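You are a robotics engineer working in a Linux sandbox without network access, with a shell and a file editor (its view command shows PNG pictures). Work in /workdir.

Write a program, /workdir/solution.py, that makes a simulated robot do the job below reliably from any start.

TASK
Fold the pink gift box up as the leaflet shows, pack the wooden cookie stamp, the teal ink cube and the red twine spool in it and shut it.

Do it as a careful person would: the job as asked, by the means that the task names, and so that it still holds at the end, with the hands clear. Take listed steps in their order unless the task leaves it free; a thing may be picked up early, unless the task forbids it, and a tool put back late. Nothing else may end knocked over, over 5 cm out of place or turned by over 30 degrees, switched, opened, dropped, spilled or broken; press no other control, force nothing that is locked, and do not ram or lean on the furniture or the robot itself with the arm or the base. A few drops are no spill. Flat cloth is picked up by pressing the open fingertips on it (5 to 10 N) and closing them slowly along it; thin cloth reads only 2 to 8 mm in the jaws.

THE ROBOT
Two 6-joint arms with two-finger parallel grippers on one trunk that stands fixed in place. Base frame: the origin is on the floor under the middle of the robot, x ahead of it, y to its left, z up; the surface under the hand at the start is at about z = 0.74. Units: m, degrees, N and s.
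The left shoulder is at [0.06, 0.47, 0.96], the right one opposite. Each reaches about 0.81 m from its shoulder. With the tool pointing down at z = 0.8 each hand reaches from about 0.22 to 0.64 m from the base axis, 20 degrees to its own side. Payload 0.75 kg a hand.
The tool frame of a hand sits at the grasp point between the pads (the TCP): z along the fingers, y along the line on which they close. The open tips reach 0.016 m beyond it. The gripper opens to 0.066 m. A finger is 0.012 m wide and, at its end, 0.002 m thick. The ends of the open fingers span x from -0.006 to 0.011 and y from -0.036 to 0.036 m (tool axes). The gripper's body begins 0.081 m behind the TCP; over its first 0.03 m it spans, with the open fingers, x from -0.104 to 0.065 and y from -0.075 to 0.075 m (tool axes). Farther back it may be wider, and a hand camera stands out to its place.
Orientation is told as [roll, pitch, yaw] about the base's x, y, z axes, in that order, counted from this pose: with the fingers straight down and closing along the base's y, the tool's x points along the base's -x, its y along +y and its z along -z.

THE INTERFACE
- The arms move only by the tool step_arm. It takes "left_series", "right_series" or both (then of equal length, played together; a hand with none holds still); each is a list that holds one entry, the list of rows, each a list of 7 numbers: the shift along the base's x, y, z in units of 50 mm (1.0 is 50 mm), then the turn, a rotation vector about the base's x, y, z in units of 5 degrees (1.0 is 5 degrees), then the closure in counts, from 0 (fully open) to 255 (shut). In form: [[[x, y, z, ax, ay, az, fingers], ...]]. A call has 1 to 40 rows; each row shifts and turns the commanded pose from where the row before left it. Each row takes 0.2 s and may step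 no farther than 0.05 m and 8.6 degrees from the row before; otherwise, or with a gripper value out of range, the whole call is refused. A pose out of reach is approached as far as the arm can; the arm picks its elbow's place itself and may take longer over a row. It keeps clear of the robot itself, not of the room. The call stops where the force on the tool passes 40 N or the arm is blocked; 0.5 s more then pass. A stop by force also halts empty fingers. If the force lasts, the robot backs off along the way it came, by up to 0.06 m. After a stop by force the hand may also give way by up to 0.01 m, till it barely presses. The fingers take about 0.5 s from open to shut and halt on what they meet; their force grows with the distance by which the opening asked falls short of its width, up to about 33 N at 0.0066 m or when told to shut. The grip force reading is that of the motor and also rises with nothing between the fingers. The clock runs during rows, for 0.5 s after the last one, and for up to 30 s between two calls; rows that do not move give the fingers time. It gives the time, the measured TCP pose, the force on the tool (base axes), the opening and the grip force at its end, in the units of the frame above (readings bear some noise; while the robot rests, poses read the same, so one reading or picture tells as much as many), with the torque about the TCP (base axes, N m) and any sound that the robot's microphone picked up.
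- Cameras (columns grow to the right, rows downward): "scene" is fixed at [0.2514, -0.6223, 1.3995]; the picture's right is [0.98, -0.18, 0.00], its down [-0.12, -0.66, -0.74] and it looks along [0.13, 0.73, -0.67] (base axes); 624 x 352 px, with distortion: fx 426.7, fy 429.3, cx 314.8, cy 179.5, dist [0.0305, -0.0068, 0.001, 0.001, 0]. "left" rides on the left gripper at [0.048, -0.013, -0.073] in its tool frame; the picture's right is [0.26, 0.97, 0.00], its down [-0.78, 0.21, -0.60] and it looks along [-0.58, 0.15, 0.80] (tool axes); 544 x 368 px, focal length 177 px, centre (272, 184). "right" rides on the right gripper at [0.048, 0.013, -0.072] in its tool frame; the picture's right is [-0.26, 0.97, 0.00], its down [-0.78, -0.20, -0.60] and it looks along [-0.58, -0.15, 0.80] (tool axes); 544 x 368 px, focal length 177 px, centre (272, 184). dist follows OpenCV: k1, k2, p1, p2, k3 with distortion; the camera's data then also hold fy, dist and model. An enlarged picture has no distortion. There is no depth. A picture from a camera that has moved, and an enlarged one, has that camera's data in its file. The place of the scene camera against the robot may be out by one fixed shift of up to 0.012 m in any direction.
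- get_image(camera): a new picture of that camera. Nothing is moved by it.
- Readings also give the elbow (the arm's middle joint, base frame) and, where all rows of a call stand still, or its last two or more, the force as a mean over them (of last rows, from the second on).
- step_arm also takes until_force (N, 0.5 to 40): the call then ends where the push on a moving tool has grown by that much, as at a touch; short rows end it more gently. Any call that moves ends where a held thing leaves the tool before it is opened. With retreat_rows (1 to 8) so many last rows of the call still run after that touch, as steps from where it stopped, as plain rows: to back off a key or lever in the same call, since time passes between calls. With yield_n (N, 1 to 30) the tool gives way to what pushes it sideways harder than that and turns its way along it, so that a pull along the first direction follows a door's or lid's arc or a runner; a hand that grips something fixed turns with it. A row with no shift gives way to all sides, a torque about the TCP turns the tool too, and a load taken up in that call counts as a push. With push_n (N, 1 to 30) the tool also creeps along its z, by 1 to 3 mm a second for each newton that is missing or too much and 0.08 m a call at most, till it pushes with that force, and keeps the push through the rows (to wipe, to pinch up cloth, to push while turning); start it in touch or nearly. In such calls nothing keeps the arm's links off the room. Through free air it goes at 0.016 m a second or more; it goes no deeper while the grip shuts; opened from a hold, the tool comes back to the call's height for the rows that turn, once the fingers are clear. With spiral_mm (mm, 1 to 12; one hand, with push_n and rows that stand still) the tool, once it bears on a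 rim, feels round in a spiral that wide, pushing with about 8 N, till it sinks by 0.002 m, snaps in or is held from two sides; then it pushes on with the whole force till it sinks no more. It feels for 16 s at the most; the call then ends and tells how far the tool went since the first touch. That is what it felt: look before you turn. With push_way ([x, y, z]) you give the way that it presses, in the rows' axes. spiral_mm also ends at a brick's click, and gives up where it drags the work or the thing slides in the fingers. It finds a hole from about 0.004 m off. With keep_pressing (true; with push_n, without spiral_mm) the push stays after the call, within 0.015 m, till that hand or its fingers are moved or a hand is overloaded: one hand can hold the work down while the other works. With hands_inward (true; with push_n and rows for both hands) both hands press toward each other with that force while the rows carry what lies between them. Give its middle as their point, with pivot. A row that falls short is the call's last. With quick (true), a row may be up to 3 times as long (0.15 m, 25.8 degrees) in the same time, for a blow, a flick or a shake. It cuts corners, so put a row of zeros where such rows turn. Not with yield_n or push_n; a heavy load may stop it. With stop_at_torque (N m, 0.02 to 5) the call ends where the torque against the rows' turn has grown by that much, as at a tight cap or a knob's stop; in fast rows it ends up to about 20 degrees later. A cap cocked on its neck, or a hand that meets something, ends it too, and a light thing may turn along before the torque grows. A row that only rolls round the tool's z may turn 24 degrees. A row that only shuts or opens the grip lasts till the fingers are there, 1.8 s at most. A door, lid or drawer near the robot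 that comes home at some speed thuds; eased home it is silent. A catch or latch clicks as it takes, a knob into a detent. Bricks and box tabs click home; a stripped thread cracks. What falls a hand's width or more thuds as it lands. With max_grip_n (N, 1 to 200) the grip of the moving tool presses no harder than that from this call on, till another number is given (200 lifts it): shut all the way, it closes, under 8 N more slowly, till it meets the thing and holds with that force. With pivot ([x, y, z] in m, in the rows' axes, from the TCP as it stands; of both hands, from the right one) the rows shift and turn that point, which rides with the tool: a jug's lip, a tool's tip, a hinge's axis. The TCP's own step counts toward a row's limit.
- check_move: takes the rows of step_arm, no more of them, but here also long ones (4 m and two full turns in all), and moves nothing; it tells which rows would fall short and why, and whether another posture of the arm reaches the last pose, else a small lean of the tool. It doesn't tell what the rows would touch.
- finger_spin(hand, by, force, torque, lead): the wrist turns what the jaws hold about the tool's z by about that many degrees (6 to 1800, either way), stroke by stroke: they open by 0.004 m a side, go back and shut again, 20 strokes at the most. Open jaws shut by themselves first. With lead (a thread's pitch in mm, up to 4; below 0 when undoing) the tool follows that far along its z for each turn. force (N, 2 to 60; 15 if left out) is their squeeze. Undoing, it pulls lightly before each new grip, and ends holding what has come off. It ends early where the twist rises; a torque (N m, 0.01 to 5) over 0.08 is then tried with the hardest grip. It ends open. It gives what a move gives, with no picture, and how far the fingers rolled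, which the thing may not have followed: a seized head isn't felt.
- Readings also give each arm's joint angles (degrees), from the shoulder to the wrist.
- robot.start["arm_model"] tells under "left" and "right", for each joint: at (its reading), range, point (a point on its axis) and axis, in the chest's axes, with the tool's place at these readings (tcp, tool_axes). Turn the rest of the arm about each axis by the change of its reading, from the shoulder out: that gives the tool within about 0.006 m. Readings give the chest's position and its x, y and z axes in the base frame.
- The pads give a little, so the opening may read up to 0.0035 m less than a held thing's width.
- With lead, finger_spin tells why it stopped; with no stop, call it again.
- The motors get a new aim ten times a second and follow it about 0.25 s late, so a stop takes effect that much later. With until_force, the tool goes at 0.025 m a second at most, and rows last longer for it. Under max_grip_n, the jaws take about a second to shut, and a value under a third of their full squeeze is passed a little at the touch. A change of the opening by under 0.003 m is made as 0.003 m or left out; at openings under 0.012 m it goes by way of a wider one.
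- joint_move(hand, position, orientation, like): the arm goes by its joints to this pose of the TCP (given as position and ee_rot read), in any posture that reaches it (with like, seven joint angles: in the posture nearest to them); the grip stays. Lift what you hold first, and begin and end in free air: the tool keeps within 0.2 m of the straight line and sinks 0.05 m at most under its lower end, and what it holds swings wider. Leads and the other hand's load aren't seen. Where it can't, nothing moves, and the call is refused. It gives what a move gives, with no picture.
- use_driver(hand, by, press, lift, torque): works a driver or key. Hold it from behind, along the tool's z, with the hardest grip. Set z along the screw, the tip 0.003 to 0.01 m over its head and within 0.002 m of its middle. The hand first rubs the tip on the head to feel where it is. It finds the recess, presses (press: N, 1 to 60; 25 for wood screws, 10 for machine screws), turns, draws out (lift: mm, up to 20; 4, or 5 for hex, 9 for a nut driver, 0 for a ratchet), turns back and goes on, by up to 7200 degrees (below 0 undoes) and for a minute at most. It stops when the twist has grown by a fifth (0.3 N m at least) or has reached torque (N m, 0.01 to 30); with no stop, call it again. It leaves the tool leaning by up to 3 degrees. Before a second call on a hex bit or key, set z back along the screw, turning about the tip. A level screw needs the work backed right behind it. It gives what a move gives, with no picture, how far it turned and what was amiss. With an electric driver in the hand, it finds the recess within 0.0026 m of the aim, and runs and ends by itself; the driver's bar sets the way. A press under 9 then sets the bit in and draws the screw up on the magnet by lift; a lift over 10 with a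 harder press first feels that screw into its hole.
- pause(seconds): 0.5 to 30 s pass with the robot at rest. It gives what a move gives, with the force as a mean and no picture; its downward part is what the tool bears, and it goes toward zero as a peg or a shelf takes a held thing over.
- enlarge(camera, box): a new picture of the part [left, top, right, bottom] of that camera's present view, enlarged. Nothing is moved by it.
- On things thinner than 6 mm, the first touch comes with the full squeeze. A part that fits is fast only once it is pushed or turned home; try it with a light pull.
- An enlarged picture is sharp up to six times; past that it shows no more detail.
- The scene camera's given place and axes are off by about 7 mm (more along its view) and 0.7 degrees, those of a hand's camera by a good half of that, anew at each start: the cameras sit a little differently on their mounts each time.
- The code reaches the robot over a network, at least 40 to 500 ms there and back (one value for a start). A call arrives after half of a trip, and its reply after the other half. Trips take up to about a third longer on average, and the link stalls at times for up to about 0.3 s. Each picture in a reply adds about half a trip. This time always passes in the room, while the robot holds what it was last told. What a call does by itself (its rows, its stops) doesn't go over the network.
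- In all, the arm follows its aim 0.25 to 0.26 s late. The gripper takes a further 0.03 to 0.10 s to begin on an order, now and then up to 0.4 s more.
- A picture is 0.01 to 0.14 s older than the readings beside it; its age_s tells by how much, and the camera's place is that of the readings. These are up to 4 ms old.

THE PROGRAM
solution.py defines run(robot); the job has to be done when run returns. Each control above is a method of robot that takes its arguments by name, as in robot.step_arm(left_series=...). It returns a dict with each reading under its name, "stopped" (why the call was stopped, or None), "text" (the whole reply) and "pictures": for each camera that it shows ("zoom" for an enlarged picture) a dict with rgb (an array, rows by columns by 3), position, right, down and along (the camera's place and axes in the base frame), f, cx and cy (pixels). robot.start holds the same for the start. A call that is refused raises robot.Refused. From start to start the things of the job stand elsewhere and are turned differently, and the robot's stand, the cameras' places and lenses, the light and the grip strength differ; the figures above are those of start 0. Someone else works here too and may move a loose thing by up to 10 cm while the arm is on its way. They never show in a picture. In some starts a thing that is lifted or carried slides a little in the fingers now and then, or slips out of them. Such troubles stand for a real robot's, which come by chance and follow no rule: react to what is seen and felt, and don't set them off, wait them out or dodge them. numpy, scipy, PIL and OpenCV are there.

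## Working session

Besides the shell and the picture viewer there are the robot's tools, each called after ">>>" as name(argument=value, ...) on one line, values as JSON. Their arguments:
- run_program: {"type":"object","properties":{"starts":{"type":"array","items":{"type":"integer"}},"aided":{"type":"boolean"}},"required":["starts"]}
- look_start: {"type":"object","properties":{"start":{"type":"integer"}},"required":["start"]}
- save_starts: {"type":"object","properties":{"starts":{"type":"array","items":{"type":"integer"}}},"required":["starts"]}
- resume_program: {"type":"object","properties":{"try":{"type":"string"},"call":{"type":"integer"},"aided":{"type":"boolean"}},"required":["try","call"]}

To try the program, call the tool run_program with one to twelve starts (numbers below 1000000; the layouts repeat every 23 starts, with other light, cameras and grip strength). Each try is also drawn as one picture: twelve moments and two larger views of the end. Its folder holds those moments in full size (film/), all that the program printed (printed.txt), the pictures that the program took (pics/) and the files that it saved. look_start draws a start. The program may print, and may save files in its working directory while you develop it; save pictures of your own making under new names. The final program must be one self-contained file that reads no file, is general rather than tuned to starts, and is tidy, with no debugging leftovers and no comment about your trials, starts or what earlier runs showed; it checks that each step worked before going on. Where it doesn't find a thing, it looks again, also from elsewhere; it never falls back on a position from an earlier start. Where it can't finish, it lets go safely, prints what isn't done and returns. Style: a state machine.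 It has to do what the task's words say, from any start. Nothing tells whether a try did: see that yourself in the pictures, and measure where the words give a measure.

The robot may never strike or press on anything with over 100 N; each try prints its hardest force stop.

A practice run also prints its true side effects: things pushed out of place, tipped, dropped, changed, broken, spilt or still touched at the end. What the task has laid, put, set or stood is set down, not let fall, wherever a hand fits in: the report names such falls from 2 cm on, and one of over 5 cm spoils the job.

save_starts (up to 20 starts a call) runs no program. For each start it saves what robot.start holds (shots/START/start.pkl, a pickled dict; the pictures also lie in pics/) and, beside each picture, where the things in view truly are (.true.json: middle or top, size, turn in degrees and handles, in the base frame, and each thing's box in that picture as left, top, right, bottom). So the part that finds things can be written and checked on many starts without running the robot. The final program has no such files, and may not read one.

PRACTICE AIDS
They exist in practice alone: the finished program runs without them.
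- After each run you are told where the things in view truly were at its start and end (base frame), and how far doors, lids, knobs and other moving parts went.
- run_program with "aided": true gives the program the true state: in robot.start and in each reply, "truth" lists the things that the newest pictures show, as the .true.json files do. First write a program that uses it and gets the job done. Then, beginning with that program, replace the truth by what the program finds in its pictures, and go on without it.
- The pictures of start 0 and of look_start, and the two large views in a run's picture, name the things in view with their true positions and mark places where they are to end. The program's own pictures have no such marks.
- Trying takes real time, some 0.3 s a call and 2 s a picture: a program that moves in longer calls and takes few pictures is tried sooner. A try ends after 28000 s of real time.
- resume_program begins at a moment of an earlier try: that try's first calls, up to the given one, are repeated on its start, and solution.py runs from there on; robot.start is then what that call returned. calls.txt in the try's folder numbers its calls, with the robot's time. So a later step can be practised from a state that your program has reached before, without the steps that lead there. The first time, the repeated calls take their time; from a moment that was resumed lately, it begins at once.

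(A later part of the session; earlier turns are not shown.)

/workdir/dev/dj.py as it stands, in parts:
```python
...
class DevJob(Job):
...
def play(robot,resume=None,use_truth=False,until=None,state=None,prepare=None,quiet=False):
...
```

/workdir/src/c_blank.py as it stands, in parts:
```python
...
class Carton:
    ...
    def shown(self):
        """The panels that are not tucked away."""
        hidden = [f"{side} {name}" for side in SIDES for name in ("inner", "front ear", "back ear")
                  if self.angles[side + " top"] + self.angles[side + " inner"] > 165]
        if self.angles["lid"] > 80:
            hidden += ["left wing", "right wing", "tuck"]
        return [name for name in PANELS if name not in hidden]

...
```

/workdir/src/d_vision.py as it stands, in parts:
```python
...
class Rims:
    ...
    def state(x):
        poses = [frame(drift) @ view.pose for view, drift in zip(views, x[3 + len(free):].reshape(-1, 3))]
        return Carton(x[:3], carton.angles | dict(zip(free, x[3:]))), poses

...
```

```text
truly, parts that move: pink gift box back wall turns from 90 (shut) to 0 (open) degrees: -0 at the start, -0 to 91.2 on the way, 90.8 at the end; pink gift box right outer wall turns from 90 (shut) to 0 (open) degrees: -0 at the start, -0.1 to 90.4 on the way, 89.6 at the end; pink gift box right back ear turns from 90 (shut) to 0 (open) degrees: 0 at the start, -0.3 to 151.5 on the way, 89.5 at the end; pink gift box right lid wing turns from 90 (shut) to 0 (open) degrees: 0 at the start, -1.7 to 172 on the way, 103.3 at the end; pink gift box front wall turns from 90 (shut) to 0 (open) degrees: 0 at the start, 0 to 152.5 on the way, 89.4 at the end; pink gift box tuck flap turns from 90 (shut) to 0 (open) degrees: -0 at the start, -0 to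 115.2 on the way, 88.1 at the end; pink gift box right wall top turns from 90 (shut) to 0 (open) degrees: 0 at the start, -0.3 to 99.7 on the way, 80.5 at the end; pink gift box right front ear turns from 90 (shut) to 0 (open) degrees: -0 at the start, -44.9 to 141.3 on the way, 89.5 at the end
The box is packed and shut.

start 92: the program ran to its end; ended at 1975 s after 903 calls; force stops 0; side effects: none; picture: runs/093_start92/film.png
truly, at the start (base frame, m): pink gift box middle [0.318, 0.237, 0.741], turned -115.0 degrees; wooden cookie stamp middle [0.461, -0.267, 0.753], turned 33.0 degrees; pink gift box inside top [0.322, 0.235, 0.743], turned -115.0 degrees; teal ink cube middle [0.42, -0.205, 0.753], turned 33.0 degrees; red twine spool middle [0.378, -0.142, 0.753], turned 33.0 degrees; pink gift box back wall middle [0.4, 0.198, 0.741], turned to -0.0 degrees (shut 90.0, open 0.0); pink gift box right back ear middle [0.349, 0.093, 0.741], turned to 0.0 degrees (shut 90.0, open 0.0); pink gift box lid middle [0.481, 0.16, 0.741], turned to -0.0 degrees (shut 90.0, open 0.0); pink gift box right lid wing middle [0.436, 0.064, 0.741], turned to 0.0 degrees (shut 90.0, open 0.0); pink gift box right outer wall middle [0.265, 0.124, 0.741], turned to -0.0 degrees (shut 90.0, open 0.0); pink gift box left back ear middle [0.448, 0.304, 0.741], turned to 0.0 degrees (shut 90.0, open 0.0); pink gift box right wall top middle [0.25, 0.092, 0.741], turned to 0.0 degrees (shut 90.0, open 0.0); pink gift box left lid wing middle [0.526, 0.255, 0.741], turned to 0.0 degrees (shut 90.0, open 0.0); pink gift box front wall middle [0.237, 0.275, 0.741], turned to 0.0 degrees (shut 90.0, open 0.0); pink gift box right inner wall middle [0.235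, 0.061, 0.741], turned to 0.0 degrees (shut 90.0, open 0.0); pink gift box left outer wall middle [0.372, 0.35, 0.741], turned to -0.0 degrees (shut 90.0, open 0.0)
truly, at the end (base frame, m): pink gift box middle [0.347, 0.259, 0.741], turned -157.0 degrees; wooden cookie stamp middle [0.461, -0.267, 0.753], turned 33.0 degrees; pink gift box inside top [0.348, 0.255, 0.743], turned -157.0 degrees; teal ink cube middle [0.42, -0.205, 0.753], turned 33.0 degrees; red twine spool middle [0.378, -0.142, 0.753], turned 33.0 degrees; pink gift box front wall middle [0.323, 0.314, 0.773], turned to 88.3 degrees (shut 90.0, open 0.0); pink gift box left inner wall middle [0.442, 0.3, 0.807], turned to 71.5 degrees (shut 90.0, open 0.0); pink gift box tuck flap middle [0.389, 0.16, 0.941], turned to 0.3 degrees (shut 90.0, open 0.0); pink gift box left front ear middle [0.418, 0.326, 0.772], turned to 85.5 degrees (shut 90.0, open 0.0); pink gift box right front ear middle [0.214, 0.279, 0.771], turned to -23.5 degrees (shut 90.0, open 0.0); pink gift box lid middle [0.382, 0.178, 0.858], turned to 0.9 degrees (shut 90.0, open 0.0); pink gift box left lid wing middle [0.479, 0.218, 0.859], turned to -2.7 degrees (shut 90.0, open 0.0); pink gift box left outer wall middle [0.451, 0.304, 0.766], turned to 51.0 degrees (shut 90.0, open 0.0); narrow kit tray middle [0.42, -0.205, 0.745], turned 33.0 degrees; pink gift box right lid wing middle [0.285, 0.137, 0.859], turned to 0.7 degrees (shut 90.0, open 0.0); pink gift box left back ear middle [0.446, 0.257, 0.777], turned to 88.6 degrees (shut 90.0, open 0.0)
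truly, parts that move: pink gift box back wall turns from 90 (shut) to 0 (open) degrees: -0 at the start, -0 to 92.3 on the way, 75.6 at the end; pink gift box right back ear turns from 90 (shut) to 0 (open) degrees: 0 at the start, -1.2 to 0 on the way, -0.6 at the end; pink gift box lid turns from 90 (shut) to 0 (open) degrees: -0 at the start, -3.3 to 10.5 on the way, 0.9 at the end; pink gift box right lid wing turns from 90 (shut) to 0 (open) degrees: 0 at the start, -1.3 to 2 on the way, 0.7 at the end; pink gift box right outer wall turns from 90 (shut) to 0 (open) degrees: -0 at the start, -0.1 to 2.5 on the way, 0.2 at the end; pink gift box left back ear turns from 90 (shut) to 0 (open) degrees: 0 at the start, -1 to 159.7 on the way, 88.6 at the end; pink gift box right wall top turns from 90 (shut) to 0 (open) degrees: 0 at the start, -0.3 to 1.3 on the way, 0.8 at the end; pink gift box left lid wing turns from 90 (shut) to 0 (open) degrees: 0 at the start, -20.9 to 43.7 on the way, -2.7 at the end
Not done: folding the box, packing the teal ink cube, packing the red twine spool, packing the wooden cookie stamp, shutting the lid. The step square_walls did not work.

start 93: the program ran to its end; ended at 1608 s after 758 calls; force stops 0; side effects: none; picture: runs/093_start93/film.png
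truly, at the start (base frame, m): pink gift box middle [0.297, 0.128, 0.741], turned -98.0 degrees; wooden cookie stamp middle [0.381, -0.301, 0.753], turned 43.0 degrees; pink gift box inside top [0.301, 0.127, 0.743], turned -98.0 degrees; teal ink cube middle [0.329, -0.246, 0.753], turned 43.0 degrees; red twine spool middle [0.278, -0.192, 0.753], turned 43.0 degrees; pink gift box right back ear middle [0.37, 0.0, 0.741], turned to 0.0 degrees (shut 90.0, open 0.0); pink gift box back wall middle [0.387, 0.115, 0.741], turned to -0.0 degrees (shut 90.0, open 0.0); pink gift box right outer wall middle [0.28, 0.004, 0.741], turned to -0.0 degrees (shut 90.0, open 0.0); pink gift box right wall top middle [0.275, -0.031, 0.741], turned to 0.0 degrees (shut 90.0, open 0.0); pink gift box right lid wing middle [0.461, -0.002, 0.741], turned to 0.0 degrees (shut 90.0, open 0.0); pink gift box lid middle [0.475, 0.103, 0.741], turned to -0.0 degrees (shut 90.0, open 0.0); pink gift box right inner wall middle [0.27, -0.065, 0.741], turned to 0.0 degrees (shut 90.0, open 0.0); pink gift box right front ear middle [0.193, 0.025, 0.741], turned to -0.0 degrees (shut 90.0, open 0.0); pink gift box front wall middle [0.208, 0.14, 0.741], turned to 0.0 degrees (shut 90.0, open 0.0); pink gift box left back ear middle [0.402, 0.23, 0.741], turned to 0.0 degrees (shut 90.0, open 0.0); pink gift box left outer wall middle [0.315, 0.251, 0.741], turned to -0.0 degrees (shut 90.0, open 0.0)
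truly, at the end (base frame, m): pink gift box right wall top middle [0.381, 0.312, 0.805], turned to 83.0 degrees (shut 90.0, open 0.0); pink gift box right lid wing middle [0.379, 0.299, 0.779], turned to 103.3 degrees (shut 90.0, open 0.0); pink gift box right outer wall middle [0.382, 0.315, 0.773], turned to 89.6 degrees (shut 90.0, open 0.0); pink gift box right inner wall middle [0.381, 0.308, 0.774], turned to 96.5 degrees (shut 90.0, open 0.0); narrow kit tray middle [0.329, -0.247, 0.745], turned 43.0 degrees; pink gift box lid middle [0.369, 0.223, 0.802], turned to 91.5 degrees (shut 90.0, open 0.0); pink gift box back wall middle [0.311, 0.231, 0.773], turned to 90.8 degrees (shut 90.0, open 0.0); pink gift box front wall middle [0.428, 0.215, 0.773], turned to 89.4 degrees (shut 90.0, open 0.0); pink gift box left wall top middle [0.357, 0.133, 0.805], turned to 83.3 degrees (shut 90.0, open 0.0); pink gift box left inner wall middle [0.357, 0.137, 0.774], turned to 96.0 degrees (shut 90.0, open 0.0); pink gift box left outer wall middle [0.356, 0.13, 0.773], turned to 89.6 degrees (shut 90.0, open 0.0)
truly, parts that move: pink gift box right back ear turns from 90 (shut) to 0 (open) degrees: 0 at the start, -2.2 to 155.6 on the way, 89.5 at the end; pink gift box back wall turns from 90 (shut) to 0 (open) degrees: -0 at the start, -0 to 91.2 on the way, 90.8 at the end; pink gift box right outer wall turns from 90 (shut) to 0 (open) degrees: -0 at the start, -0 to 90.5 on the way, 89.6 at the end; pink gift box right wall top turns from 90 (shut) to 0 (open) degrees: 0 at the start, -0.3 to 99.4 on the way, 83 at the end; pink gift box right lid wing turns from 90 (shut) to 0 (open) degrees: 0 at the start, -0.8 to 172 on the way, 103.3 at the end; pink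 gift box lid turns from 90 (shut) to 0 (open) degrees: -0 at the start, -1.8 to 91.5 on the way, 91.5 at the end; pink gift box right inner wall turns from 90 (shut) to 0 (open) degrees: 0 at the start, 0 to 114.3 on the way, 96.5 at the end; pink gift box right front ear turns from 90 (shut) to 0 (open) degrees: -0 at the start, -48.3 to 149.5 on the way, 89.5 at the end
The box is packed and shut.

start 94: the program ran to its end; ended at 1443 s after 741 calls; force stops 0; side effects: none; picture: runs/093_start94/film.png
truly, at the start (base frame, m): pink gift box middle [0.321, 0.235, 0.741], turned -66.0 degrees; wooden cookie stamp middle [0.287, -0.069, 0.753], turned -177.0 degrees; pink gift box inside top [0.325, 0.236, 0.743], turned -66.0 degrees; teal ink cube middle [0.29, -0.143, 0.753], turned -177.0 degrees; red twine spool middle [0.293, -0.218, 0.753], turned -177.0 degrees; narrow kit tray middle [0.29, -0.143, 0.745], turned -177.0 degrees; pink gift box right inner wall middle [0.4, 0.057, 0.741], turned to 0.0 degrees (shut 90.0, open 0.0); pink gift box right wall top middle [0.386, 0.088, 0.741], turned to 0.0 degrees (shut 90.0, open 0.0); pink gift box right front ear middle [0.287, 0.092, 0.741], turned to -0.0 degrees (shut 90.0, open 0.0); pink gift box front wall middle [0.239, 0.198, 0.741], turned to 0.0 degrees (shut 90.0, open 0.0); pink gift box right outer wall middle [0.372, 0.12, 0.741], turned to -0.0 degrees (shut 90.0, open 0.0); pink gift box back wall middle [0.404, 0.271, 0.741], turned to -0.0 degrees (shut 90.0, open 0.0); pink gift box right back ear middle [0.45, 0.164, 0.741], turned to 0.0 degrees (shut 90.0, open 0.0); pink gift box left front ear middle [0.193, 0.305, 0.741], turned to -0.0 degrees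 (shut 90.0, open 0.0); pink gift box left outer wall middle [0.271, 0.349, 0.741], turned to -0.0 degrees (shut 90.0, open 0.0); pink gift box left back ear middle [0.356, 0.377, 0.741], turned to 0.0 degrees (shut 90.0, open 0.0)
truly, at the end (base frame, m): pink gift box middle [0.346, 0.228, 0.741], turned 81.0 degrees; pink gift box right wall top middle [0.361, 0.317, 0.805], turned to 80.8 degrees (shut 90.0, open 0.0); pink gift box right outer wall middle [0.361, 0.32, 0.773], turned to 89.6 degrees (shut 90.0, open 0.0); pink gift box right inner wall middle [0.36, 0.313, 0.775], turned to 98.5 degrees (shut 90.0, open 0.0); pink gift box lid middle [0.345, 0.228, 0.802], turned to 91.5 degrees (shut 90.0, open 0.0); pink gift box back wall middle [0.288, 0.237, 0.773], turned to 90.8 degrees (shut 90.0, open 0.0); narrow kit tray middle [0.29, -0.143, 0.745], turned -177.0 degrees; pink gift box front wall middle [0.405, 0.218, 0.773], turned to 89.4 degrees (shut 90.0, open 0.0); pink gift box left wall top middle [0.331, 0.139, 0.805], turned to 80.6 degrees (shut 90.0, open 0.0); pink gift box left outer wall middle [0.331, 0.136, 0.773], turned to 89.6 degrees (shut 90.0, open 0.0)
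truly, parts that move: pink gift box right inner wall turns from 90 (shut) to 0 (open) degrees: 0 at the start, 0 to 111.3 on the way, 98.5 at the end; pink gift box right wall top turns from 90 (shut) to 0 (open) degrees: 0 at the start, -0.3 to 99.6 on the way, 80.8 at the end; pink gift box right front ear turns from 90 (shut) to 0 (open) degrees: -0 at the start, -48.2 to 147.9 on the way, 89.5 at the end; pink gift box front wall turns from 90 (shut) to 0 (open) degrees: 0 at the start, 0 to 153.4 on the way, 89.4 at the end; pink gift box right outer wall turns from 90 (shut) to 0 (open) degrees: -0 at the start, -1.1 to 90.4 on the way, 89.6 at the end; pink gift box back wall turns from 90 (shut) to 0 (open) degrees: -0 at the start, -0 to 91.2 on the way, 90.8 at the end; pink gift box right back ear turns from 90 (shut) to 0 (open) degrees: 0 at the start, -0.4 to 151.5 on the way, 89.5 at the end; pink gift box left front ear turns from 90 (shut) to 0 (open) degrees: -0 at the start, -48.2 to 139.4 on the way, 89.5 at the end
The box is packed and shut.

start 95: the program ran to its end; ended at 1491 s after 706 calls; force stops 0; side effects: none; picture: runs/093_start95/film.png
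truly, at the start (base frame, m): pink gift box middle [0.38, 0.262, 0.741], turned -89.0 degrees; wooden cookie stamp middle [0.455, -0.079, 0.753], turned 164.0 degrees; pink gift box inside top [0.384, 0.262, 0.743], turned -89.0 degrees; teal ink cube middle [0.434, -0.15, 0.753], turned 164.0 degrees; red twine spool middle [0.413, -0.222, 0.753], turned 164.0 degrees; pink gift box front wall middle [0.29, 0.261, 0.741], turned to 0.0 degrees (shut 90.0, open 0.0); pink gift box right outer wall middle [0.382, 0.137, 0.741], turned to -0.0 degrees (shut 90.0, open 0.0); pink gift box right front ear middle [0.293, 0.145, 0.741], turned to -0.0 degrees (shut 90.0, open 0.0); pink gift box right wall top middle [0.382, 0.102, 0.741], turned to 0.0 degrees (shut 90.0, open 0.0); pink gift box back wall middle [0.47, 0.264, 0.741], turned to -0.0 degrees (shut 90.0, open 0.0); pink gift box right back ear middle [0.471, 0.148, 0.741], turned to 0.0 degrees (shut 90.0, open 0.0); pink gift box right inner wall middle [0.383, 0.068, 0.741], turned to 0.0 degrees (shut 90.0, open 0.0); pink gift box left front ear middle [0.289, 0.377, 0.741], turned to -0.0 degrees (shut 90.0, open 0.0); pink gift box left outer wall middle [0.378, 0.387, 0.741], turned to -0.0 degrees (shut 90.0, open 0.0); pink gift box left back ear middle [0.467, 0.38, 0.741], turned to 0.0 degrees (shut 90.0, open 0.0); pink gift box left wall top middle [0.377, 0.422, 0.741], turned to 0.0 degrees (shut 90.0, open 0.0)
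truly, at the end (base frame, m): pink gift box middle [0.369, 0.225, 0.741], turned 84.0 degrees; pink gift box right wall top middle [0.378, 0.314, 0.805], turned to 81.0 degrees (shut 90.0, open 0.0); pink gift box right outer wall middle [0.379, 0.318, 0.773], turned to 89.6 degrees (shut 90.0, open 0.0); pink gift box right inner wall middle [0.378, 0.31, 0.775], turned to 98.2 degrees (shut 90.0, open 0.0); pink gift box lid middle [0.368, 0.225, 0.802], turned to 91.5 degrees (shut 90.0, open 0.0); pink gift box back wall middle [0.311, 0.231, 0.773], turned to 90.8 degrees (shut 90.0, open 0.0); pink gift box front wall middle [0.428, 0.218, 0.773], turned to 89.3 degrees (shut 90.0, open 0.0); narrow kit tray middle [0.433, -0.151, 0.745], turned 163.0 degrees; pink gift box left wall top middle [0.359, 0.135, 0.805], turned to 80.8 degrees (shut 90.0, open 0.0); pink gift box left inner wall middle [0.36, 0.139, 0.775], turned to 98.5 degrees (shut 90.0, open 0.0); pink gift box left outer wall middle [0.359, 0.132, 0.773], turned to 89.6 degrees (shut 90.0, open 0.0)
truly, parts that move: pink gift box front wall turns from 90 (shut) to 0 (open) degrees: 0 at the start, 0 to 151.8 on the way, 89.3 at the end; pink gift box right outer wall turns from 90 (shut) to 0 (open) degrees: -0 at the start, -0.5 to 90.4 on the way, 89.6 at the end; pink gift box right front ear turns from 90 (shut) to 0 (open) degrees: -0 at the start, -42.1 to 148.3 on the way, 89.5 at the end; pink gift box right wall top turns from 90 (shut) to 0 (open) degrees: 0 at the start, -0.2 to 99.7 on the way, 81 at the end; pink gift box back wall turns from 90 (shut) to 0 (open) degrees: -0 at the start, -0.2 to 91.2 on the way, 90.8 at the end; pink gift box right back ear turns from 90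 (shut) to 0 (open) degrees: 0 at the start, -3.3 to 155.3 on the way, 89.5 at the end; pink gift box right inner wall turns from 90 (shut) to 0 (open) degrees: 0 at the start, 0 to 106.3 on the way, 98.2 at the end; pink gift box left front ear turns from 90 (shut) to 0 (open) degrees: -0 at the start, -42.1 to 141.3 on the way, 89.5 at the end
The box is packed and shut.

start 96: the program ran to its end; ended at 1593 s after 755 calls; force stops 0; side effects: none; picture: runs/093_start96/film.png
truly, at the start (base frame, m): pink gift box middle [0.305, 0.045, 0.741], turned -90.0 degrees; wooden cookie stamp middle [0.425, -0.234, 0.753], turned 170.0 degrees; pink gift box inside top [0.309, 0.045, 0.743], turned -90.0 degrees; teal ink cube middle [0.413, -0.308, 0.753], turned 170.0 degrees; red twine spool middle [0.4, -0.382, 0.753], turned 170.0 degrees; pink gift box right outer wall middle [0.305, -0.08, 0.741], turned to -0.0 degrees (shut 90.0, open 0.0); pink gift box front wall middle [0.214, 0.045, 0.741], turned to 0.0 degrees (shut 90.0, open 0.0); pink gift box right front ear middle [0.215, -0.071, 0.741], turned to -0.0 degrees (shut 90.0, open 0.0); pink gift box back wall middle [0.395, 0.045, 0.741], turned to -0.0 degrees (shut 90.0, open 0.0); pink gift box right wall top middle [0.304, -0.115, 0.741], turned to 0.0 degrees (shut 90.0, open 0.0); pink gift box right back ear middle [0.394, -0.072, 0.741], turned to 0.0 degrees (shut 90.0, open 0.0); pink gift box right inner wall middle [0.304, -0.149, 0.741], turned to 0.0 degrees (shut 90.0, open 0.0); narrow kit tray middle [0.413, -0.308, 0.745], turned 170.0 degrees; pink gift box left outer wall middle [0.305, 0.17, 0.741], turned to -0.0 degrees (shut 90.0, open 0.0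); pink gift box left front ear middle [0.216, 0.161, 0.741], turned to -0.0 degrees (shut 90.0, open 0.0); pink gift box left back ear middle [0.394, 0.161, 0.741], turned to 0.0 degrees (shut 90.0, open 0.0)
truly, at the end (base frame, m): pink gift box right wall top middle [0.371, 0.312, 0.805], turned to 80.6 degrees (shut 90.0, open 0.0); pink gift box right lid wing middle [0.369, 0.298, 0.779], turned to 103.3 degrees (shut 90.0, open 0.0); pink gift box right outer wall middle [0.372, 0.315, 0.773], turned to 89.6 degrees (shut 90.0, open 0.0); pink gift box right inner wall middle [0.371, 0.308, 0.775], turned to 98.7 degrees (shut 90.0, open 0.0); pink gift box lid middle [0.359, 0.222, 0.802], turned to 91.5 degrees (shut 90.0, open 0.0); narrow kit tray middle [0.412, -0.309, 0.745], turned 170.0 degrees; pink gift box back wall middle [0.302, 0.23, 0.773], turned to 90.8 degrees (shut 90.0, open 0.0); pink gift box front wall middle [0.419, 0.215, 0.773], turned to 89.4 degrees (shut 90.0, open 0.0); pink gift box left wall top middle [0.349, 0.133, 0.805], turned to 81.0 degrees (shut 90.0, open 0.0); pink gift box left inner wall middle [0.349, 0.137, 0.775], turned to 98.3 degrees (shut 90.0, open 0.0); pink gift box left outer wall middle [0.348, 0.13, 0.773], turned to 89.6 degrees (shut 90.0, open 0.0)
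truly, parts that move: pink gift box right outer wall turns from 90 (shut) to 0 (open) degrees: -0 at the start, -0.5 to 90.5 on the way, 89.6 at the end; pink gift box front wall turns from 90 (shut) to 0 (open) degrees: 0 at the start, 0 to 153.4 on the way, 89.4 at the end; pink gift box right front ear turns from 90 (shut) to 0 (open) degrees: -0 at the start, -48.2 to 146.6 on the way, 89.5 at the end; pink gift box back wall turns from 90 (shut) to 0 (open) degrees: -0 at the start, -0 to 91.2 on the way, 90.8 at the end; pink gift box right wall top turns from 90 (shut) to 0 (open) degrees: 0 at the start, -0.4 to 99.6 on the way, 80.6 at the end; pink gift box right back ear turns from 90 (shut) to 0 (open) degrees: 0 at the start, -0.6 to 155.6 on the way, 89.5 at the end; pink gift box right inner wall turns from 90 (shut) to 0 (open) degrees: 0 at the start, 0 to 113.4 on the way, 98.7 at the end; pink gift box left outer wall turns from 90 (shut) to 0 (open) degrees: -0 at the start, -0.1 to 90.5 on the way, 89.6 at the end
The box is packed and shut.

start 97: the program ran to its end; ended at 1447 s after 729 calls; force stops 0; side effects: none; picture: runs/093_start97/film.png
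truly, at the start (base frame, m): pink gift box middle [0.431, 0.269, 0.741], turned -88.0 degrees; wooden cookie stamp middle [0.358, -0.082, 0.753], turned -109.0 degrees; pink gift box inside top [0.435, 0.27, 0.743], turned -88.0 degrees; teal ink cube middle [0.429, -0.106, 0.753], turned -109.0 degrees; red twine spool middle [0.5, -0.13, 0.753], turned -109.0 degrees; narrow kit tray middle [0.429, -0.106, 0.745], turned -109.0 degrees; pink gift box right front ear middle [0.346, 0.15, 0.741], turned to -0.0 degrees (shut 90.0, open 0.0); pink gift box front wall middle [0.341, 0.266, 0.741], turned to 0.0 degrees (shut 90.0, open 0.0); pink gift box right outer wall middle [0.436, 0.145, 0.741], turned to -0.0 degrees (shut 90.0, open 0.0); pink gift box right wall top middle [0.437, 0.11, 0.741], turned to 0.0 degrees (shut 90.0, open 0.0); pink gift box right inner wall middle [0.438, 0.075, 0.741], turned to 0.0 degrees (shut 90.0, open 0.0); pink gift box right back ear middle [0.525, 0.157, 0.741], turned to 0.0 degrees (shut 90.0, open 0.0); pink gift box back wall middle [0.522, 0.273, 0.741], turned to -0.0 degrees (shut 90.0, open 0.0); pink gift box left front ear middle [0.338, 0.382, 0.741], turned to -0.0 degrees (shut 90.0, open 0.0); pink gift box left outer wall middle [0.426, 0.394, 0.741], turned to -0.0 degrees (shut 90.0, open 0.0); pink gift box left wall top middle [0.425, 0.429, 0.741], turned to 0.0 degrees (shut 90.0, open 0.0)
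truly, at the end (base frame, m): pink gift box right wall top middle [0.361, 0.315, 0.804], turned to 90.8 degrees (shut 90.0, open 0.0); pink gift box right lid wing middle [0.359, 0.302, 0.779], turned to 103.3 degrees (shut 90.0, open 0.0); pink gift box right outer wall middle [0.361, 0.318, 0.773], turned to 89.6 degrees (shut 90.0, open 0.0); pink gift box lid middle [0.352, 0.225, 0.802], turned to 91.5 degrees (shut 90.0, open 0.0); pink gift box back wall middle [0.294, 0.231, 0.773], turned to 90.8 degrees (shut 90.0, open 0.0); pink gift box front wall middle [0.412, 0.22, 0.773], turned to 89.4 degrees (shut 90.0, open 0.0); pink gift box left wall top middle [0.345, 0.135, 0.805], turned to 81.7 degrees (shut 90.0, open 0.0); narrow kit tray middle [0.428, -0.107, 0.745], turned -109.0 degrees; pink gift box left inner wall middle [0.345, 0.139, 0.774], turned to 97.5 degrees (shut 90.0, open 0.0); pink gift box left outer wall middle [0.344, 0.132, 0.773], turned to 89.6 degrees (shut 90.0, open 0.0)
truly, parts that move: pink gift box right front ear turns from 90 (shut) to 0 (open) degrees: -0 at the start, -50.8 to 146.3 on the way, 89.5 at the end; pink gift box front wall turns from 90 (shut) to 0 (open) degrees: 0 at the start, 0 to 154.2 on the way, 89.4 at the end; pink gift box right outer wall turns from 90 (shut) to 0 (open) degrees: -0 at the start, -0 to 90.4 on the way, 89.6 at the end; pink gift box right wall top turns from 90 (shut) to 0 (open) degrees: 0 at the start, -0.4 to 99.5 on the way, 90.8 at the end; pink gift box right inner wall turns from 90 (shut) to 0 (open) degrees: 0 at the start, 0 to 106.4 on the way, 88.6 at the end; pink gift box right back ear turns from 90 (shut) to 0 (open) degrees: 0 at the start, -1.4 to 152.4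 on the way, 89.5 at the end; pink gift box back wall turns from 90 (shut) to 0 (open) degrees: -0 at the start, -0 to 91.2 on the way, 90.8 at the end; pink gift box left front ear turns from 90 (shut) to 0 (open) degrees: -0 at the start, -50.8 to 138.1 on the way, 89.5 at the end
The box is packed and shut.

start 98: the program ran to its end; ended at 1680 s after 710 calls; force stops 0; side effects: none; picture: runs/093_start98/film.png
truly, at the start (base frame, m): pink gift box middle [0.39, 0.233, 0.741], turned -65.0 degrees; wooden cookie stamp middle [0.623, -0.14, 0.753], turned 97.0 degrees; pink gift box inside top [0.394, 0.234, 0.743], turned -65.0 degrees; teal ink cube middle [0.548, -0.15, 0.753], turned 97.0 degrees; red twine spool middle [0.474, -0.159, 0.753], turned 97.0 degrees; pink gift box front wall middle [0.308, 0.195, 0.741], turned to 0.0 degrees (shut 90.0, open 0.0); pink gift box right outer wall middle [0.442, 0.119, 0.741], turned to -0.0 degrees (shut 90.0, open 0.0); pink gift box right front ear middle [0.358, 0.09, 0.741], turned to -0.0 degrees (shut 90.0, open 0.0); pink gift box right wall top middle [0.457, 0.087, 0.741], turned to 0.0 degrees (shut 90.0, open 0.0); pink gift box back wall middle [0.473, 0.27, 0.741], turned to -0.0 degrees (shut 90.0, open 0.0); pink gift box right back ear middle [0.52, 0.164, 0.741], turned to 0.0 degrees (shut 90.0, open 0.0); pink gift box right inner wall middle [0.471, 0.056, 0.741], turned to 0.0 degrees (shut 90.0, open 0.0); pink gift box left front ear middle [0.261, 0.301, 0.741], turned to -0.0 degrees (shut 90.0, open 0.0); pink gift box left outer wall middle [0.339, 0.346, 0.741], turned to -0.0 degrees (shut 90.0, open 0.0); pink gift box left back ear middle [0.423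, 0.375, 0.741], turned to 0.0 degrees (shut 90.0, open 0.0); pink gift box left wall top middle [0.324, 0.378, 0.741], turned to 0.0 degrees (shut 90.0, open 0.0)
truly, at the end (base frame, m): pink gift box right wall top middle [0.383, 0.307, 0.805], turned to 81.5 degrees (shut 90.0, open 0.0); pink gift box right lid wing middle [0.38, 0.294, 0.779], turned to 103.3 degrees (shut 90.0, open 0.0); pink gift box right outer wall middle [0.383, 0.311, 0.773], turned to 89.6 degrees (shut 90.0, open 0.0); pink gift box right inner wall middle [0.382, 0.304, 0.775], turned to 97.8 degrees (shut 90.0, open 0.0); pink gift box lid middle [0.369, 0.218, 0.802], turned to 91.4 degrees (shut 90.0, open 0.0); pink gift box back wall middle [0.311, 0.227, 0.773], turned to 90.9 degrees (shut 90.0, open 0.0); pink gift box front wall middle [0.428, 0.209, 0.773], turned to 89.3 degrees (shut 90.0, open 0.0); pink gift box left wall top middle [0.355, 0.129, 0.805], turned to 81.1 degrees (shut 90.0, open 0.0); pink gift box left inner wall middle [0.356, 0.133, 0.775], turned to 98.1 degrees (shut 90.0, open 0.0); pink gift box left outer wall middle [0.355, 0.126, 0.773], turned to 89.6 degrees (shut 90.0, open 0.0); narrow kit tray middle [0.548, -0.15, 0.745], turned 97.0 degrees
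truly, parts that move: pink gift box front wall turns from 90 (shut) to 0 (open) degrees: 0 at the start, 0 to 153.4 on the way, 89.3 at the end; pink gift box right outer wall turns from 90 (shut) to 0 (open) degrees: -0 at the start, -0.1 to 90.5 on the way, 89.6 at the end; pink gift box right front ear turns from 90 (shut) to 0 (open) degrees: -0 at the start, -48 to 147.4 on the way, 89.5 at the end; pink gift box right wall top turns from 90 (shut) to 0 (open) degrees: 0 at the start, -0.2 to 99.5 on the way, 81.5 at the end; pink gift box back wall turns from 90 (shut) to 0 (open) degrees: -0 at the start, -0.3 to 91.2 on the way, 90.9 at the end; pink gift box right back ear turns from 90 (shut) to 0 (open) degrees: 0 at the start, -2.4 to 150.5 on the way, 89.5 at the end; pink gift box right inner wall turns from 90 (shut) to 0 (open) degrees: 0 at the start, 0 to 114.4 on the way, 97.8 at the end; pink gift box left front ear turns from 90 (shut) to 0 (open) degrees: -0 at the start, -48 to 140.9 on the way, 89.5 at the end
The box is packed and shut.

start 99: the program ran to its end; ended at 1752 s after 872 calls; force stops 0; side effects: none; picture: runs/093_start99/film.png
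truly, at the start (base frame, m): pink gift box middle [0.352, 0.222, 0.741], turned -101.0 degrees; wooden cookie stamp middle [0.494, -0.067, 0.753], turned 164.0 degrees; pink gift box inside top [0.356, 0.221, 0.743], turned -101.0 degrees; teal ink cube middle [0.473, -0.139, 0.753], turned 164.0 degrees; red twine spool middle [0.452, -0.211, 0.753], turned 164.0 degrees; pink gift box back wall middle [0.441, 0.204, 0.741], turned to -0.0 degrees (shut 90.0, open 0.0); pink gift box left back ear middle [0.463, 0.318, 0.741], turned to 0.0 degrees (shut 90.0, open 0.0); pink gift box left outer wall middle [0.377, 0.345, 0.741], turned to -0.0 degrees (shut 90.0, open 0.0); pink gift box left wall top middle [0.384, 0.379, 0.741], turned to 0.0 degrees (shut 90.0, open 0.0); pink gift box lid middle [0.528, 0.186, 0.741], turned to -0.0 degrees (shut 90.0, open 0.0); pink gift box left lid wing middle [0.55, 0.29, 0.741], turned to 0.0 degrees (shut 90.0, open 0.0); pink gift box front wall middle [0.264, 0.24, 0.741], turned to 0.0 degrees (shut 90.0, open 0.0); pink gift box left inner wall middle [0.391, 0.412, 0.741], turned to 0.0 degrees (shut 90.0, open 0.0); pink gift box left front ear middle [0.288, 0.354, 0.741], turned to -0.0 degrees (shut 90.0, open 0.0); pink gift box right back ear middle [0.417, 0.091, 0.741], turned to 0.0 degrees (shut 90.0, open 0.0); pink gift box right outer wall middle [0.327, 0.1, 0.741], turned to -0.0 degrees (shut 90.0, open 0.0)
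truly, at the end (base frame, m): pink gift box middle [0.356, 0.254, 0.741], turned -154.0 degrees; wooden cookie stamp middle [0.494, -0.067, 0.753], turned 164.0 degrees; pink gift box inside top [0.358, 0.25, 0.743], turned -154.0 degrees; teal ink cube middle [0.473, -0.139, 0.753], turned 164.0 degrees; red twine spool middle [0.452, -0.211, 0.753], turned 164.0 degrees; pink gift box front wall middle [0.33, 0.308, 0.773], turned to 87.1 degrees (shut 90.0, open 0.0); pink gift box left inner wall middle [0.449, 0.298, 0.807], turned to 71.3 degrees (shut 90.0, open 0.0); pink gift box left front ear middle [0.424, 0.325, 0.773], turned to 84.5 degrees (shut 90.0, open 0.0); pink gift box tuck flap middle [0.403, 0.155, 0.941], turned to 0.5 degrees (shut 90.0, open 0.0); pink gift box right front ear middle [0.222, 0.269, 0.771], turned to -24.9 degrees (shut 90.0, open 0.0); pink gift box lid middle [0.394, 0.174, 0.858], turned to 1.0 degrees (shut 90.0, open 0.0); pink gift box left lid wing middle [0.49, 0.218, 0.859], turned to -2.4 degrees (shut 90.0, open 0.0); pink gift box left outer wall middle [0.458, 0.303, 0.766], turned to 51.3 degrees (shut 90.0, open 0.0); pink gift box left back ear middle [0.455, 0.256, 0.777], turned to 88.9 degrees (shut 90.0, open 0.0); pink gift box right lid wing middle [0.299, 0.128, 0.859], turned to 0.4 degrees (shut 90.0, open 0.0); pink gift box back wall middle [0.385, 0.193, 0.772], turned to 75.1 degrees (shut 90.0, open 0.0)
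truly, parts that move: pink gift box back wall turns from 90 (shut) to 0 (open) degrees: -0 at the start, -0 to 88.5 on the way, 75.1 at the end; pink gift box left back ear turns from 90 (shut) to 0 (open) degrees: 0 at the start, -0.7 to 154 on the way, 88.9 at the end; pink gift box left outer wall turns from 90 (shut) to 0 (open) degrees: -0 at the start, -0.2 to 90.4 on the way, 51.3 at the end; pink gift box left wall top turns from 90 (shut) to 0 (open) degrees: 0 at the start, 0 to 70.9 on the way, 40.4 at the end; pink gift box lid turns from 90 (shut) to 0 (open) degrees: -0 at the start, -0 to 6.6 on the way, 1 at the end; pink gift box left lid wing turns from 90 (shut) to 0 (open) degrees: 0 at the start, -22.2 to 44.6 on the way, -2.4 at the end; pink gift box front wall turns from 90 (shut) to 0 (open) degrees: 0 at the start, 0 to 154 on the way, 87.1 at the end; pink gift box left inner wall turns from 90 (shut) to 0 (open) degrees: 0 at the start, -0.1 to 119.4 on the way, 71.3 at the end
Not done: folding the box, packing the teal ink cube, packing the red twine spool, packing the wooden cookie stamp, shutting the lid. The step square_walls did not work.

start 100: the program ran to its end; ended at 1413 s after 698 calls; force stops 0; side effects: none; picture: runs/093_start100/film.png
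truly, at the start (base frame, m): pink gift box middle [0.331, -0.007, 0.741], turned -65.0 degrees; wooden cookie stamp middle [0.293, -0.263, 0.753], turned -124.0 degrees; pink gift box inside top [0.334, -0.005, 0.743], turned -65.0 degrees; teal ink cube middle [0.356, -0.305, 0.753], turned -124.0 degrees; red twine spool middle [0.418, -0.346, 0.753], turned -124.0 degrees; pink gift box back wall middle [0.413, 0.032, 0.741], turned to -0.0 degrees (shut 90.0, open 0.0); pink gift box front wall middle [0.249, -0.045, 0.741], turned to 0.0 degrees (shut 90.0, open 0.0); pink gift box left outer wall middle [0.278, 0.107, 0.741], turned to -0.0 degrees (shut 90.0, open 0.0); pink gift box left back ear middle [0.362, 0.136, 0.741], turned to 0.0 degrees (shut 90.0, open 0.0); pink gift box right outer wall middle [0.383, -0.12, 0.741], turned to -0.0 degrees (shut 90.0, open 0.0); pink gift box right back ear middle [0.46, -0.074, 0.741], turned to 0.0 degrees (shut 90.0, open 0.0); pink gift box lid middle [0.493, 0.069, 0.741], turned to -0.0 degrees (shut 90.0, open 0.0); pink gift box left wall top middle [0.263, 0.138, 0.741], turned to 0.0 degrees (shut 90.0, open 0.0); pink gift box left front ear middle [0.201, 0.061, 0.741], turned to -0.0 degrees (shut 90.0, open 0.0); pink gift box right front ear middle [0.299, -0.149, 0.741], turned to -0.0 degrees (shut 90.0, open 0.0); pink gift box right wall top middle [0.398, -0.151, 0.741], turned to 0.0 degrees (shut 90.0, open 0.0)
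truly, at the end (base frame, m): pink gift box right wall top middle [0.383, 0.306, 0.805], turned to 79.9 degrees (shut 90.0, open 0.0); pink gift box right lid wing middle [0.379, 0.293, 0.779], turned to 103.3 degrees (shut 90.0, open 0.0); pink gift box right outer wall middle [0.383, 0.309, 0.773], turned to 89.6 degrees (shut 90.0, open 0.0); pink gift box right inner wall middle [0.382, 0.302, 0.775], turned to 99.3 degrees (shut 90.0, open 0.0); narrow kit tray middle [0.354, -0.306, 0.745], turned -123.0 degrees; pink gift box lid middle [0.366, 0.217, 0.802], turned to 91.5 degrees (shut 90.0, open 0.0); pink gift box back wall middle [0.309, 0.228, 0.773], turned to 90.8 degrees (shut 90.0, open 0.0); pink gift box front wall middle [0.425, 0.206, 0.773], turned to 89.4 degrees (shut 90.0, open 0.0); pink gift box left wall top middle [0.35, 0.128, 0.805], turned to 88.1 degrees (shut 90.0, open 0.0); pink gift box left inner wall middle [0.351, 0.132, 0.774], turned to 91.3 degrees (shut 90.0, open 0.0); pink gift box left outer wall middle [0.349, 0.125, 0.773], turned to 89.6 degrees (shut 90.0, open 0.0)
truly, parts that move: pink gift box back wall turns from 90 (shut) to 0 (open) degrees: -0 at the start, -0 to 91.2 on the way, 90.8 at the end; pink gift box front wall turns from 90 (shut) to 0 (open) degrees: 0 at the start, 0 to 154.2 on the way, 89.4 at the end; pink gift box left outer wall turns from 90 (shut) to 0 (open) degrees: -0 at the start, -0.2 to 90.4 on the way, 89.6 at the end; pink gift box left back ear turns from 90 (shut) to 0 (open) degrees: 0 at the start, -0.3 to 155.4 on the way, 89.5 at the end; pink gift box right outer wall turns from 90 (shut) to 0 (open) degrees: -0 at the start, -0.2 to 90.4 on the way, 89.6 at the end;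 pink gift box right back ear turns from 90 (shut) to 0 (open) degrees: 0 at the start, -0.3 to 152.9 on the way, 89.5 at the end; pink gift box lid turns from 90 (shut) to 0 (open) degrees: -0 at the start, -1 to 91.5 on the way, 91.5 at the end; pink gift box left wall top turns from 90 (shut) to 0 (open) degrees: 0 at the start, -0.1 to 99.5 on the way, 88.1 at the end
The box is packed and shut.
```

```bash
cd /workdir
ls runs/093_start20 | head; head -5 runs/093_start20/calls.txt | cut -c1-200; grep -n -i "click" runs/093_start*/calls.txt | cut -c1-160 | head; cat dev/rolls.py; cat dev/seq.sh
```

```text
calls.txt
film
film.png
pics
printed.txt
solution.py
1 1.1 s pause
2 1.4 s get_image
3 2.7 s pause
4 3.0 s get_image
5 4.4 s pause
"""rolls.py first_run: the state at the end of each fold"""
import sys; sys.path.insert(0,'/workdir/dev')
from dv import *
for d in sorted(glob.glob('/workdir/runs/[01]*')):
    if int(os.path.basename(d)[:3])<int(sys.argv[1]) or not glob.glob(d+'/log*.pkl') or not os.path.exists(d+'/states.pkl'): continue
    log=load_log(d); S,_=pickle.load(open(d+'/states.pkl','rb')); n0=min(S)-1; A=dict(pickle.loads(S[n0+1])[1]); low={s:True for s in SIDES}; cnt=Counter()
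    for k,(name,kw,r) in enumerate(log):
        T={SHORT(t['name']):t for t in r.get('truth',[])}; A.update(T)
        for s in SIDES:
            n=[tname(s+' '+p) for p in('outer','top','inner','front ear','back ear')]
            if not all(x in T for x in n[:3]): continue
            a=[A[x]['now'] for x in n]
            if a[0]<70: low[s]=True
            if sum(a[:3])>215 and a[0]>80 and low[s]:
                low[s]=False; cnt[s]+=1
                if cnt[s]==1: print(os.path.basename(d).replace('_start','.'),k+n0,s[0],'o%.1f t%.0f i%.0f'%tuple(a[:3]),'ears %.1f %.1f'%tuple(a[3:]),'F%.1f B%.1f'%(A['front']['now'],A['back']['now']),'tilt',A['box']['tilt'])
#!/bin/bash
# state sequence of runs, with repeats only
for d in "$@"; do echo -n "$(basename $d): "; awk '/^\[[0-9]+ [0-9]+s\]/{c[$3]++} END{split("find_box:1 lay_out:2 crease_wing:1 raise_back:1 crease_front:1 erect_front:1 set_front:1 fold_back_ear:2 fold_front_ear:2 curl_side:2 square_walls:4 roll_side:2 fetch_item:3 stow_item:3 crease_tuck:1 fold_right_wing:1 fold_left_wing:1 shut_lid:1",A," "); for(i=1;i<=18;i++){split(A[i],B,":"); if(c[B[1]]>B[2]) printf "%s=%d ",B[1],c[B[1]]} print ""}' $d/trace.txt; done
```

View /workdir/runs/093_start20/film.png

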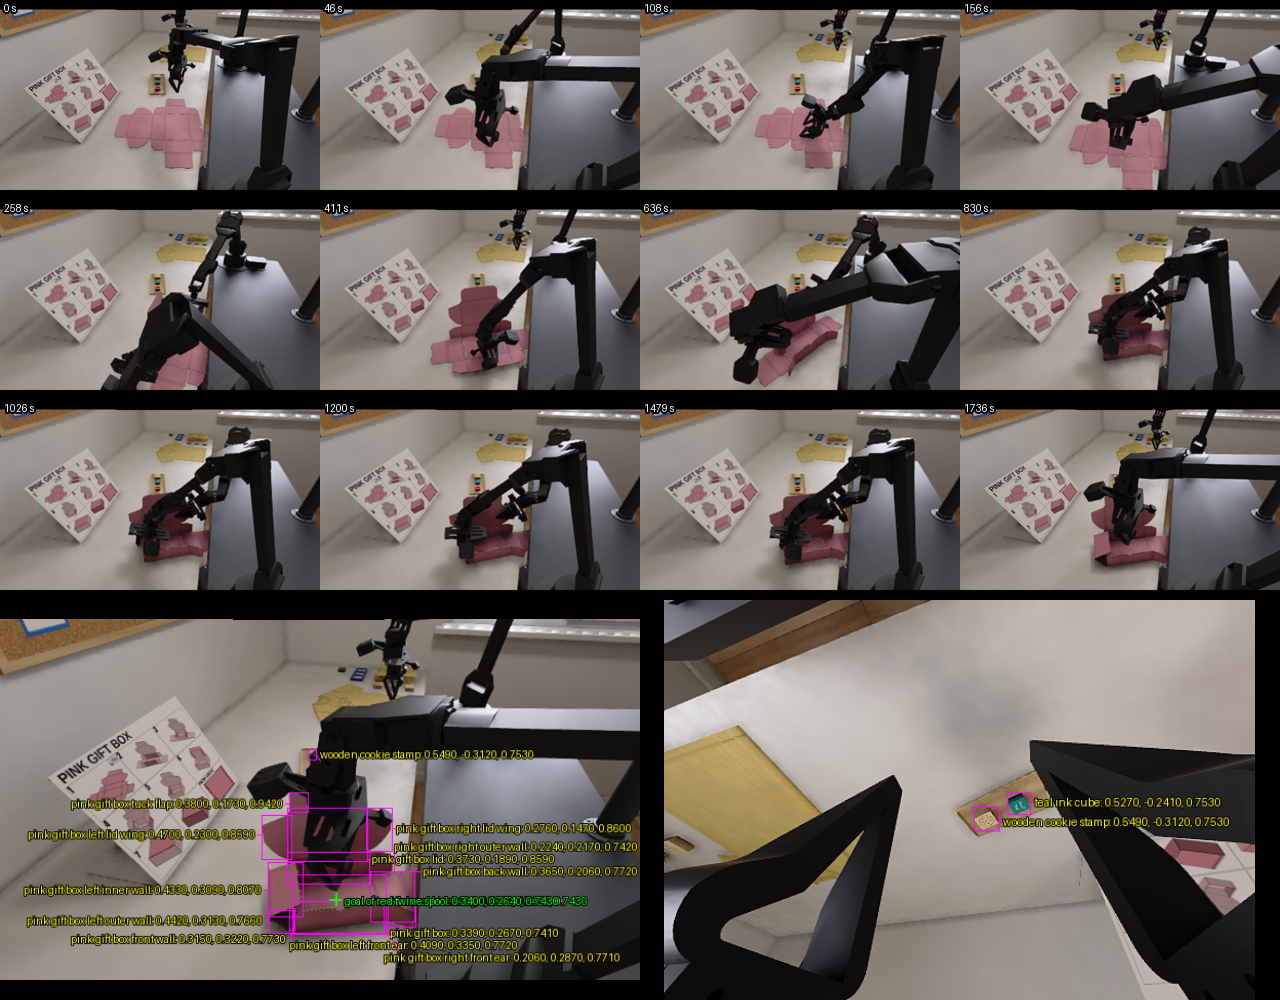

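```bash
cd /workdir; cat > solution.py <<'E'
import sys; sys.path.insert(0,'/workdir/dev')
from dj import *
def prepare(J):
    step=DevJob.step
    def stop(s,state):
        if s.side=='right' or s.visits['roll_side','left',3]>=1 and state.__name__=='roll_side': return None
        return step(s,state)
    DevJob.step=stop
def run(robot): play(robot,quiet=True,prepare=prepare)
E
python3 - <<'P'
import glob,re
for d in sorted(glob.glob('/workdir/runs/09[03]_*')):
    L=[l.split() for l in open(d+'/calls.txt')]; t=[float(l[1]) for l in L]; s=''.join({'pause':'p','get_image':'g','step_arm':'s','joint_move':'j'}[l[3]] for l in L)
    m=[(x.start()+1,len(x.group())//7) for x in re.finditer(r'(?:sssspss)+',s) if abs(t[x.start()+4]-t[x.start()+3]-2.4)<.6 and t[x.start()]-t[x.start()-1]>1 and x.start()>250 and s[x.start()-1]=='p']
    print(d[-11:],len(L),m[:12])
P
```

```text
090_start69 707 []
090_start70 698 []
090_start71 721 []
090_start72 696 []
090_start73 863 []
090_start74 738 []
090_start75 268 []
090_start76 694 []
090_start77 722 []
090_start78 717 []
93_start100 698 []
093_start20 845 []
093_start21 736 []
093_start22 739 []
093_start92 903 []
093_start93 758 []
093_start94 741 []
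093_start95 706 []
093_start96 755 []
093_start97 729 []
093_start98 710 []
093_start99 872 []
```

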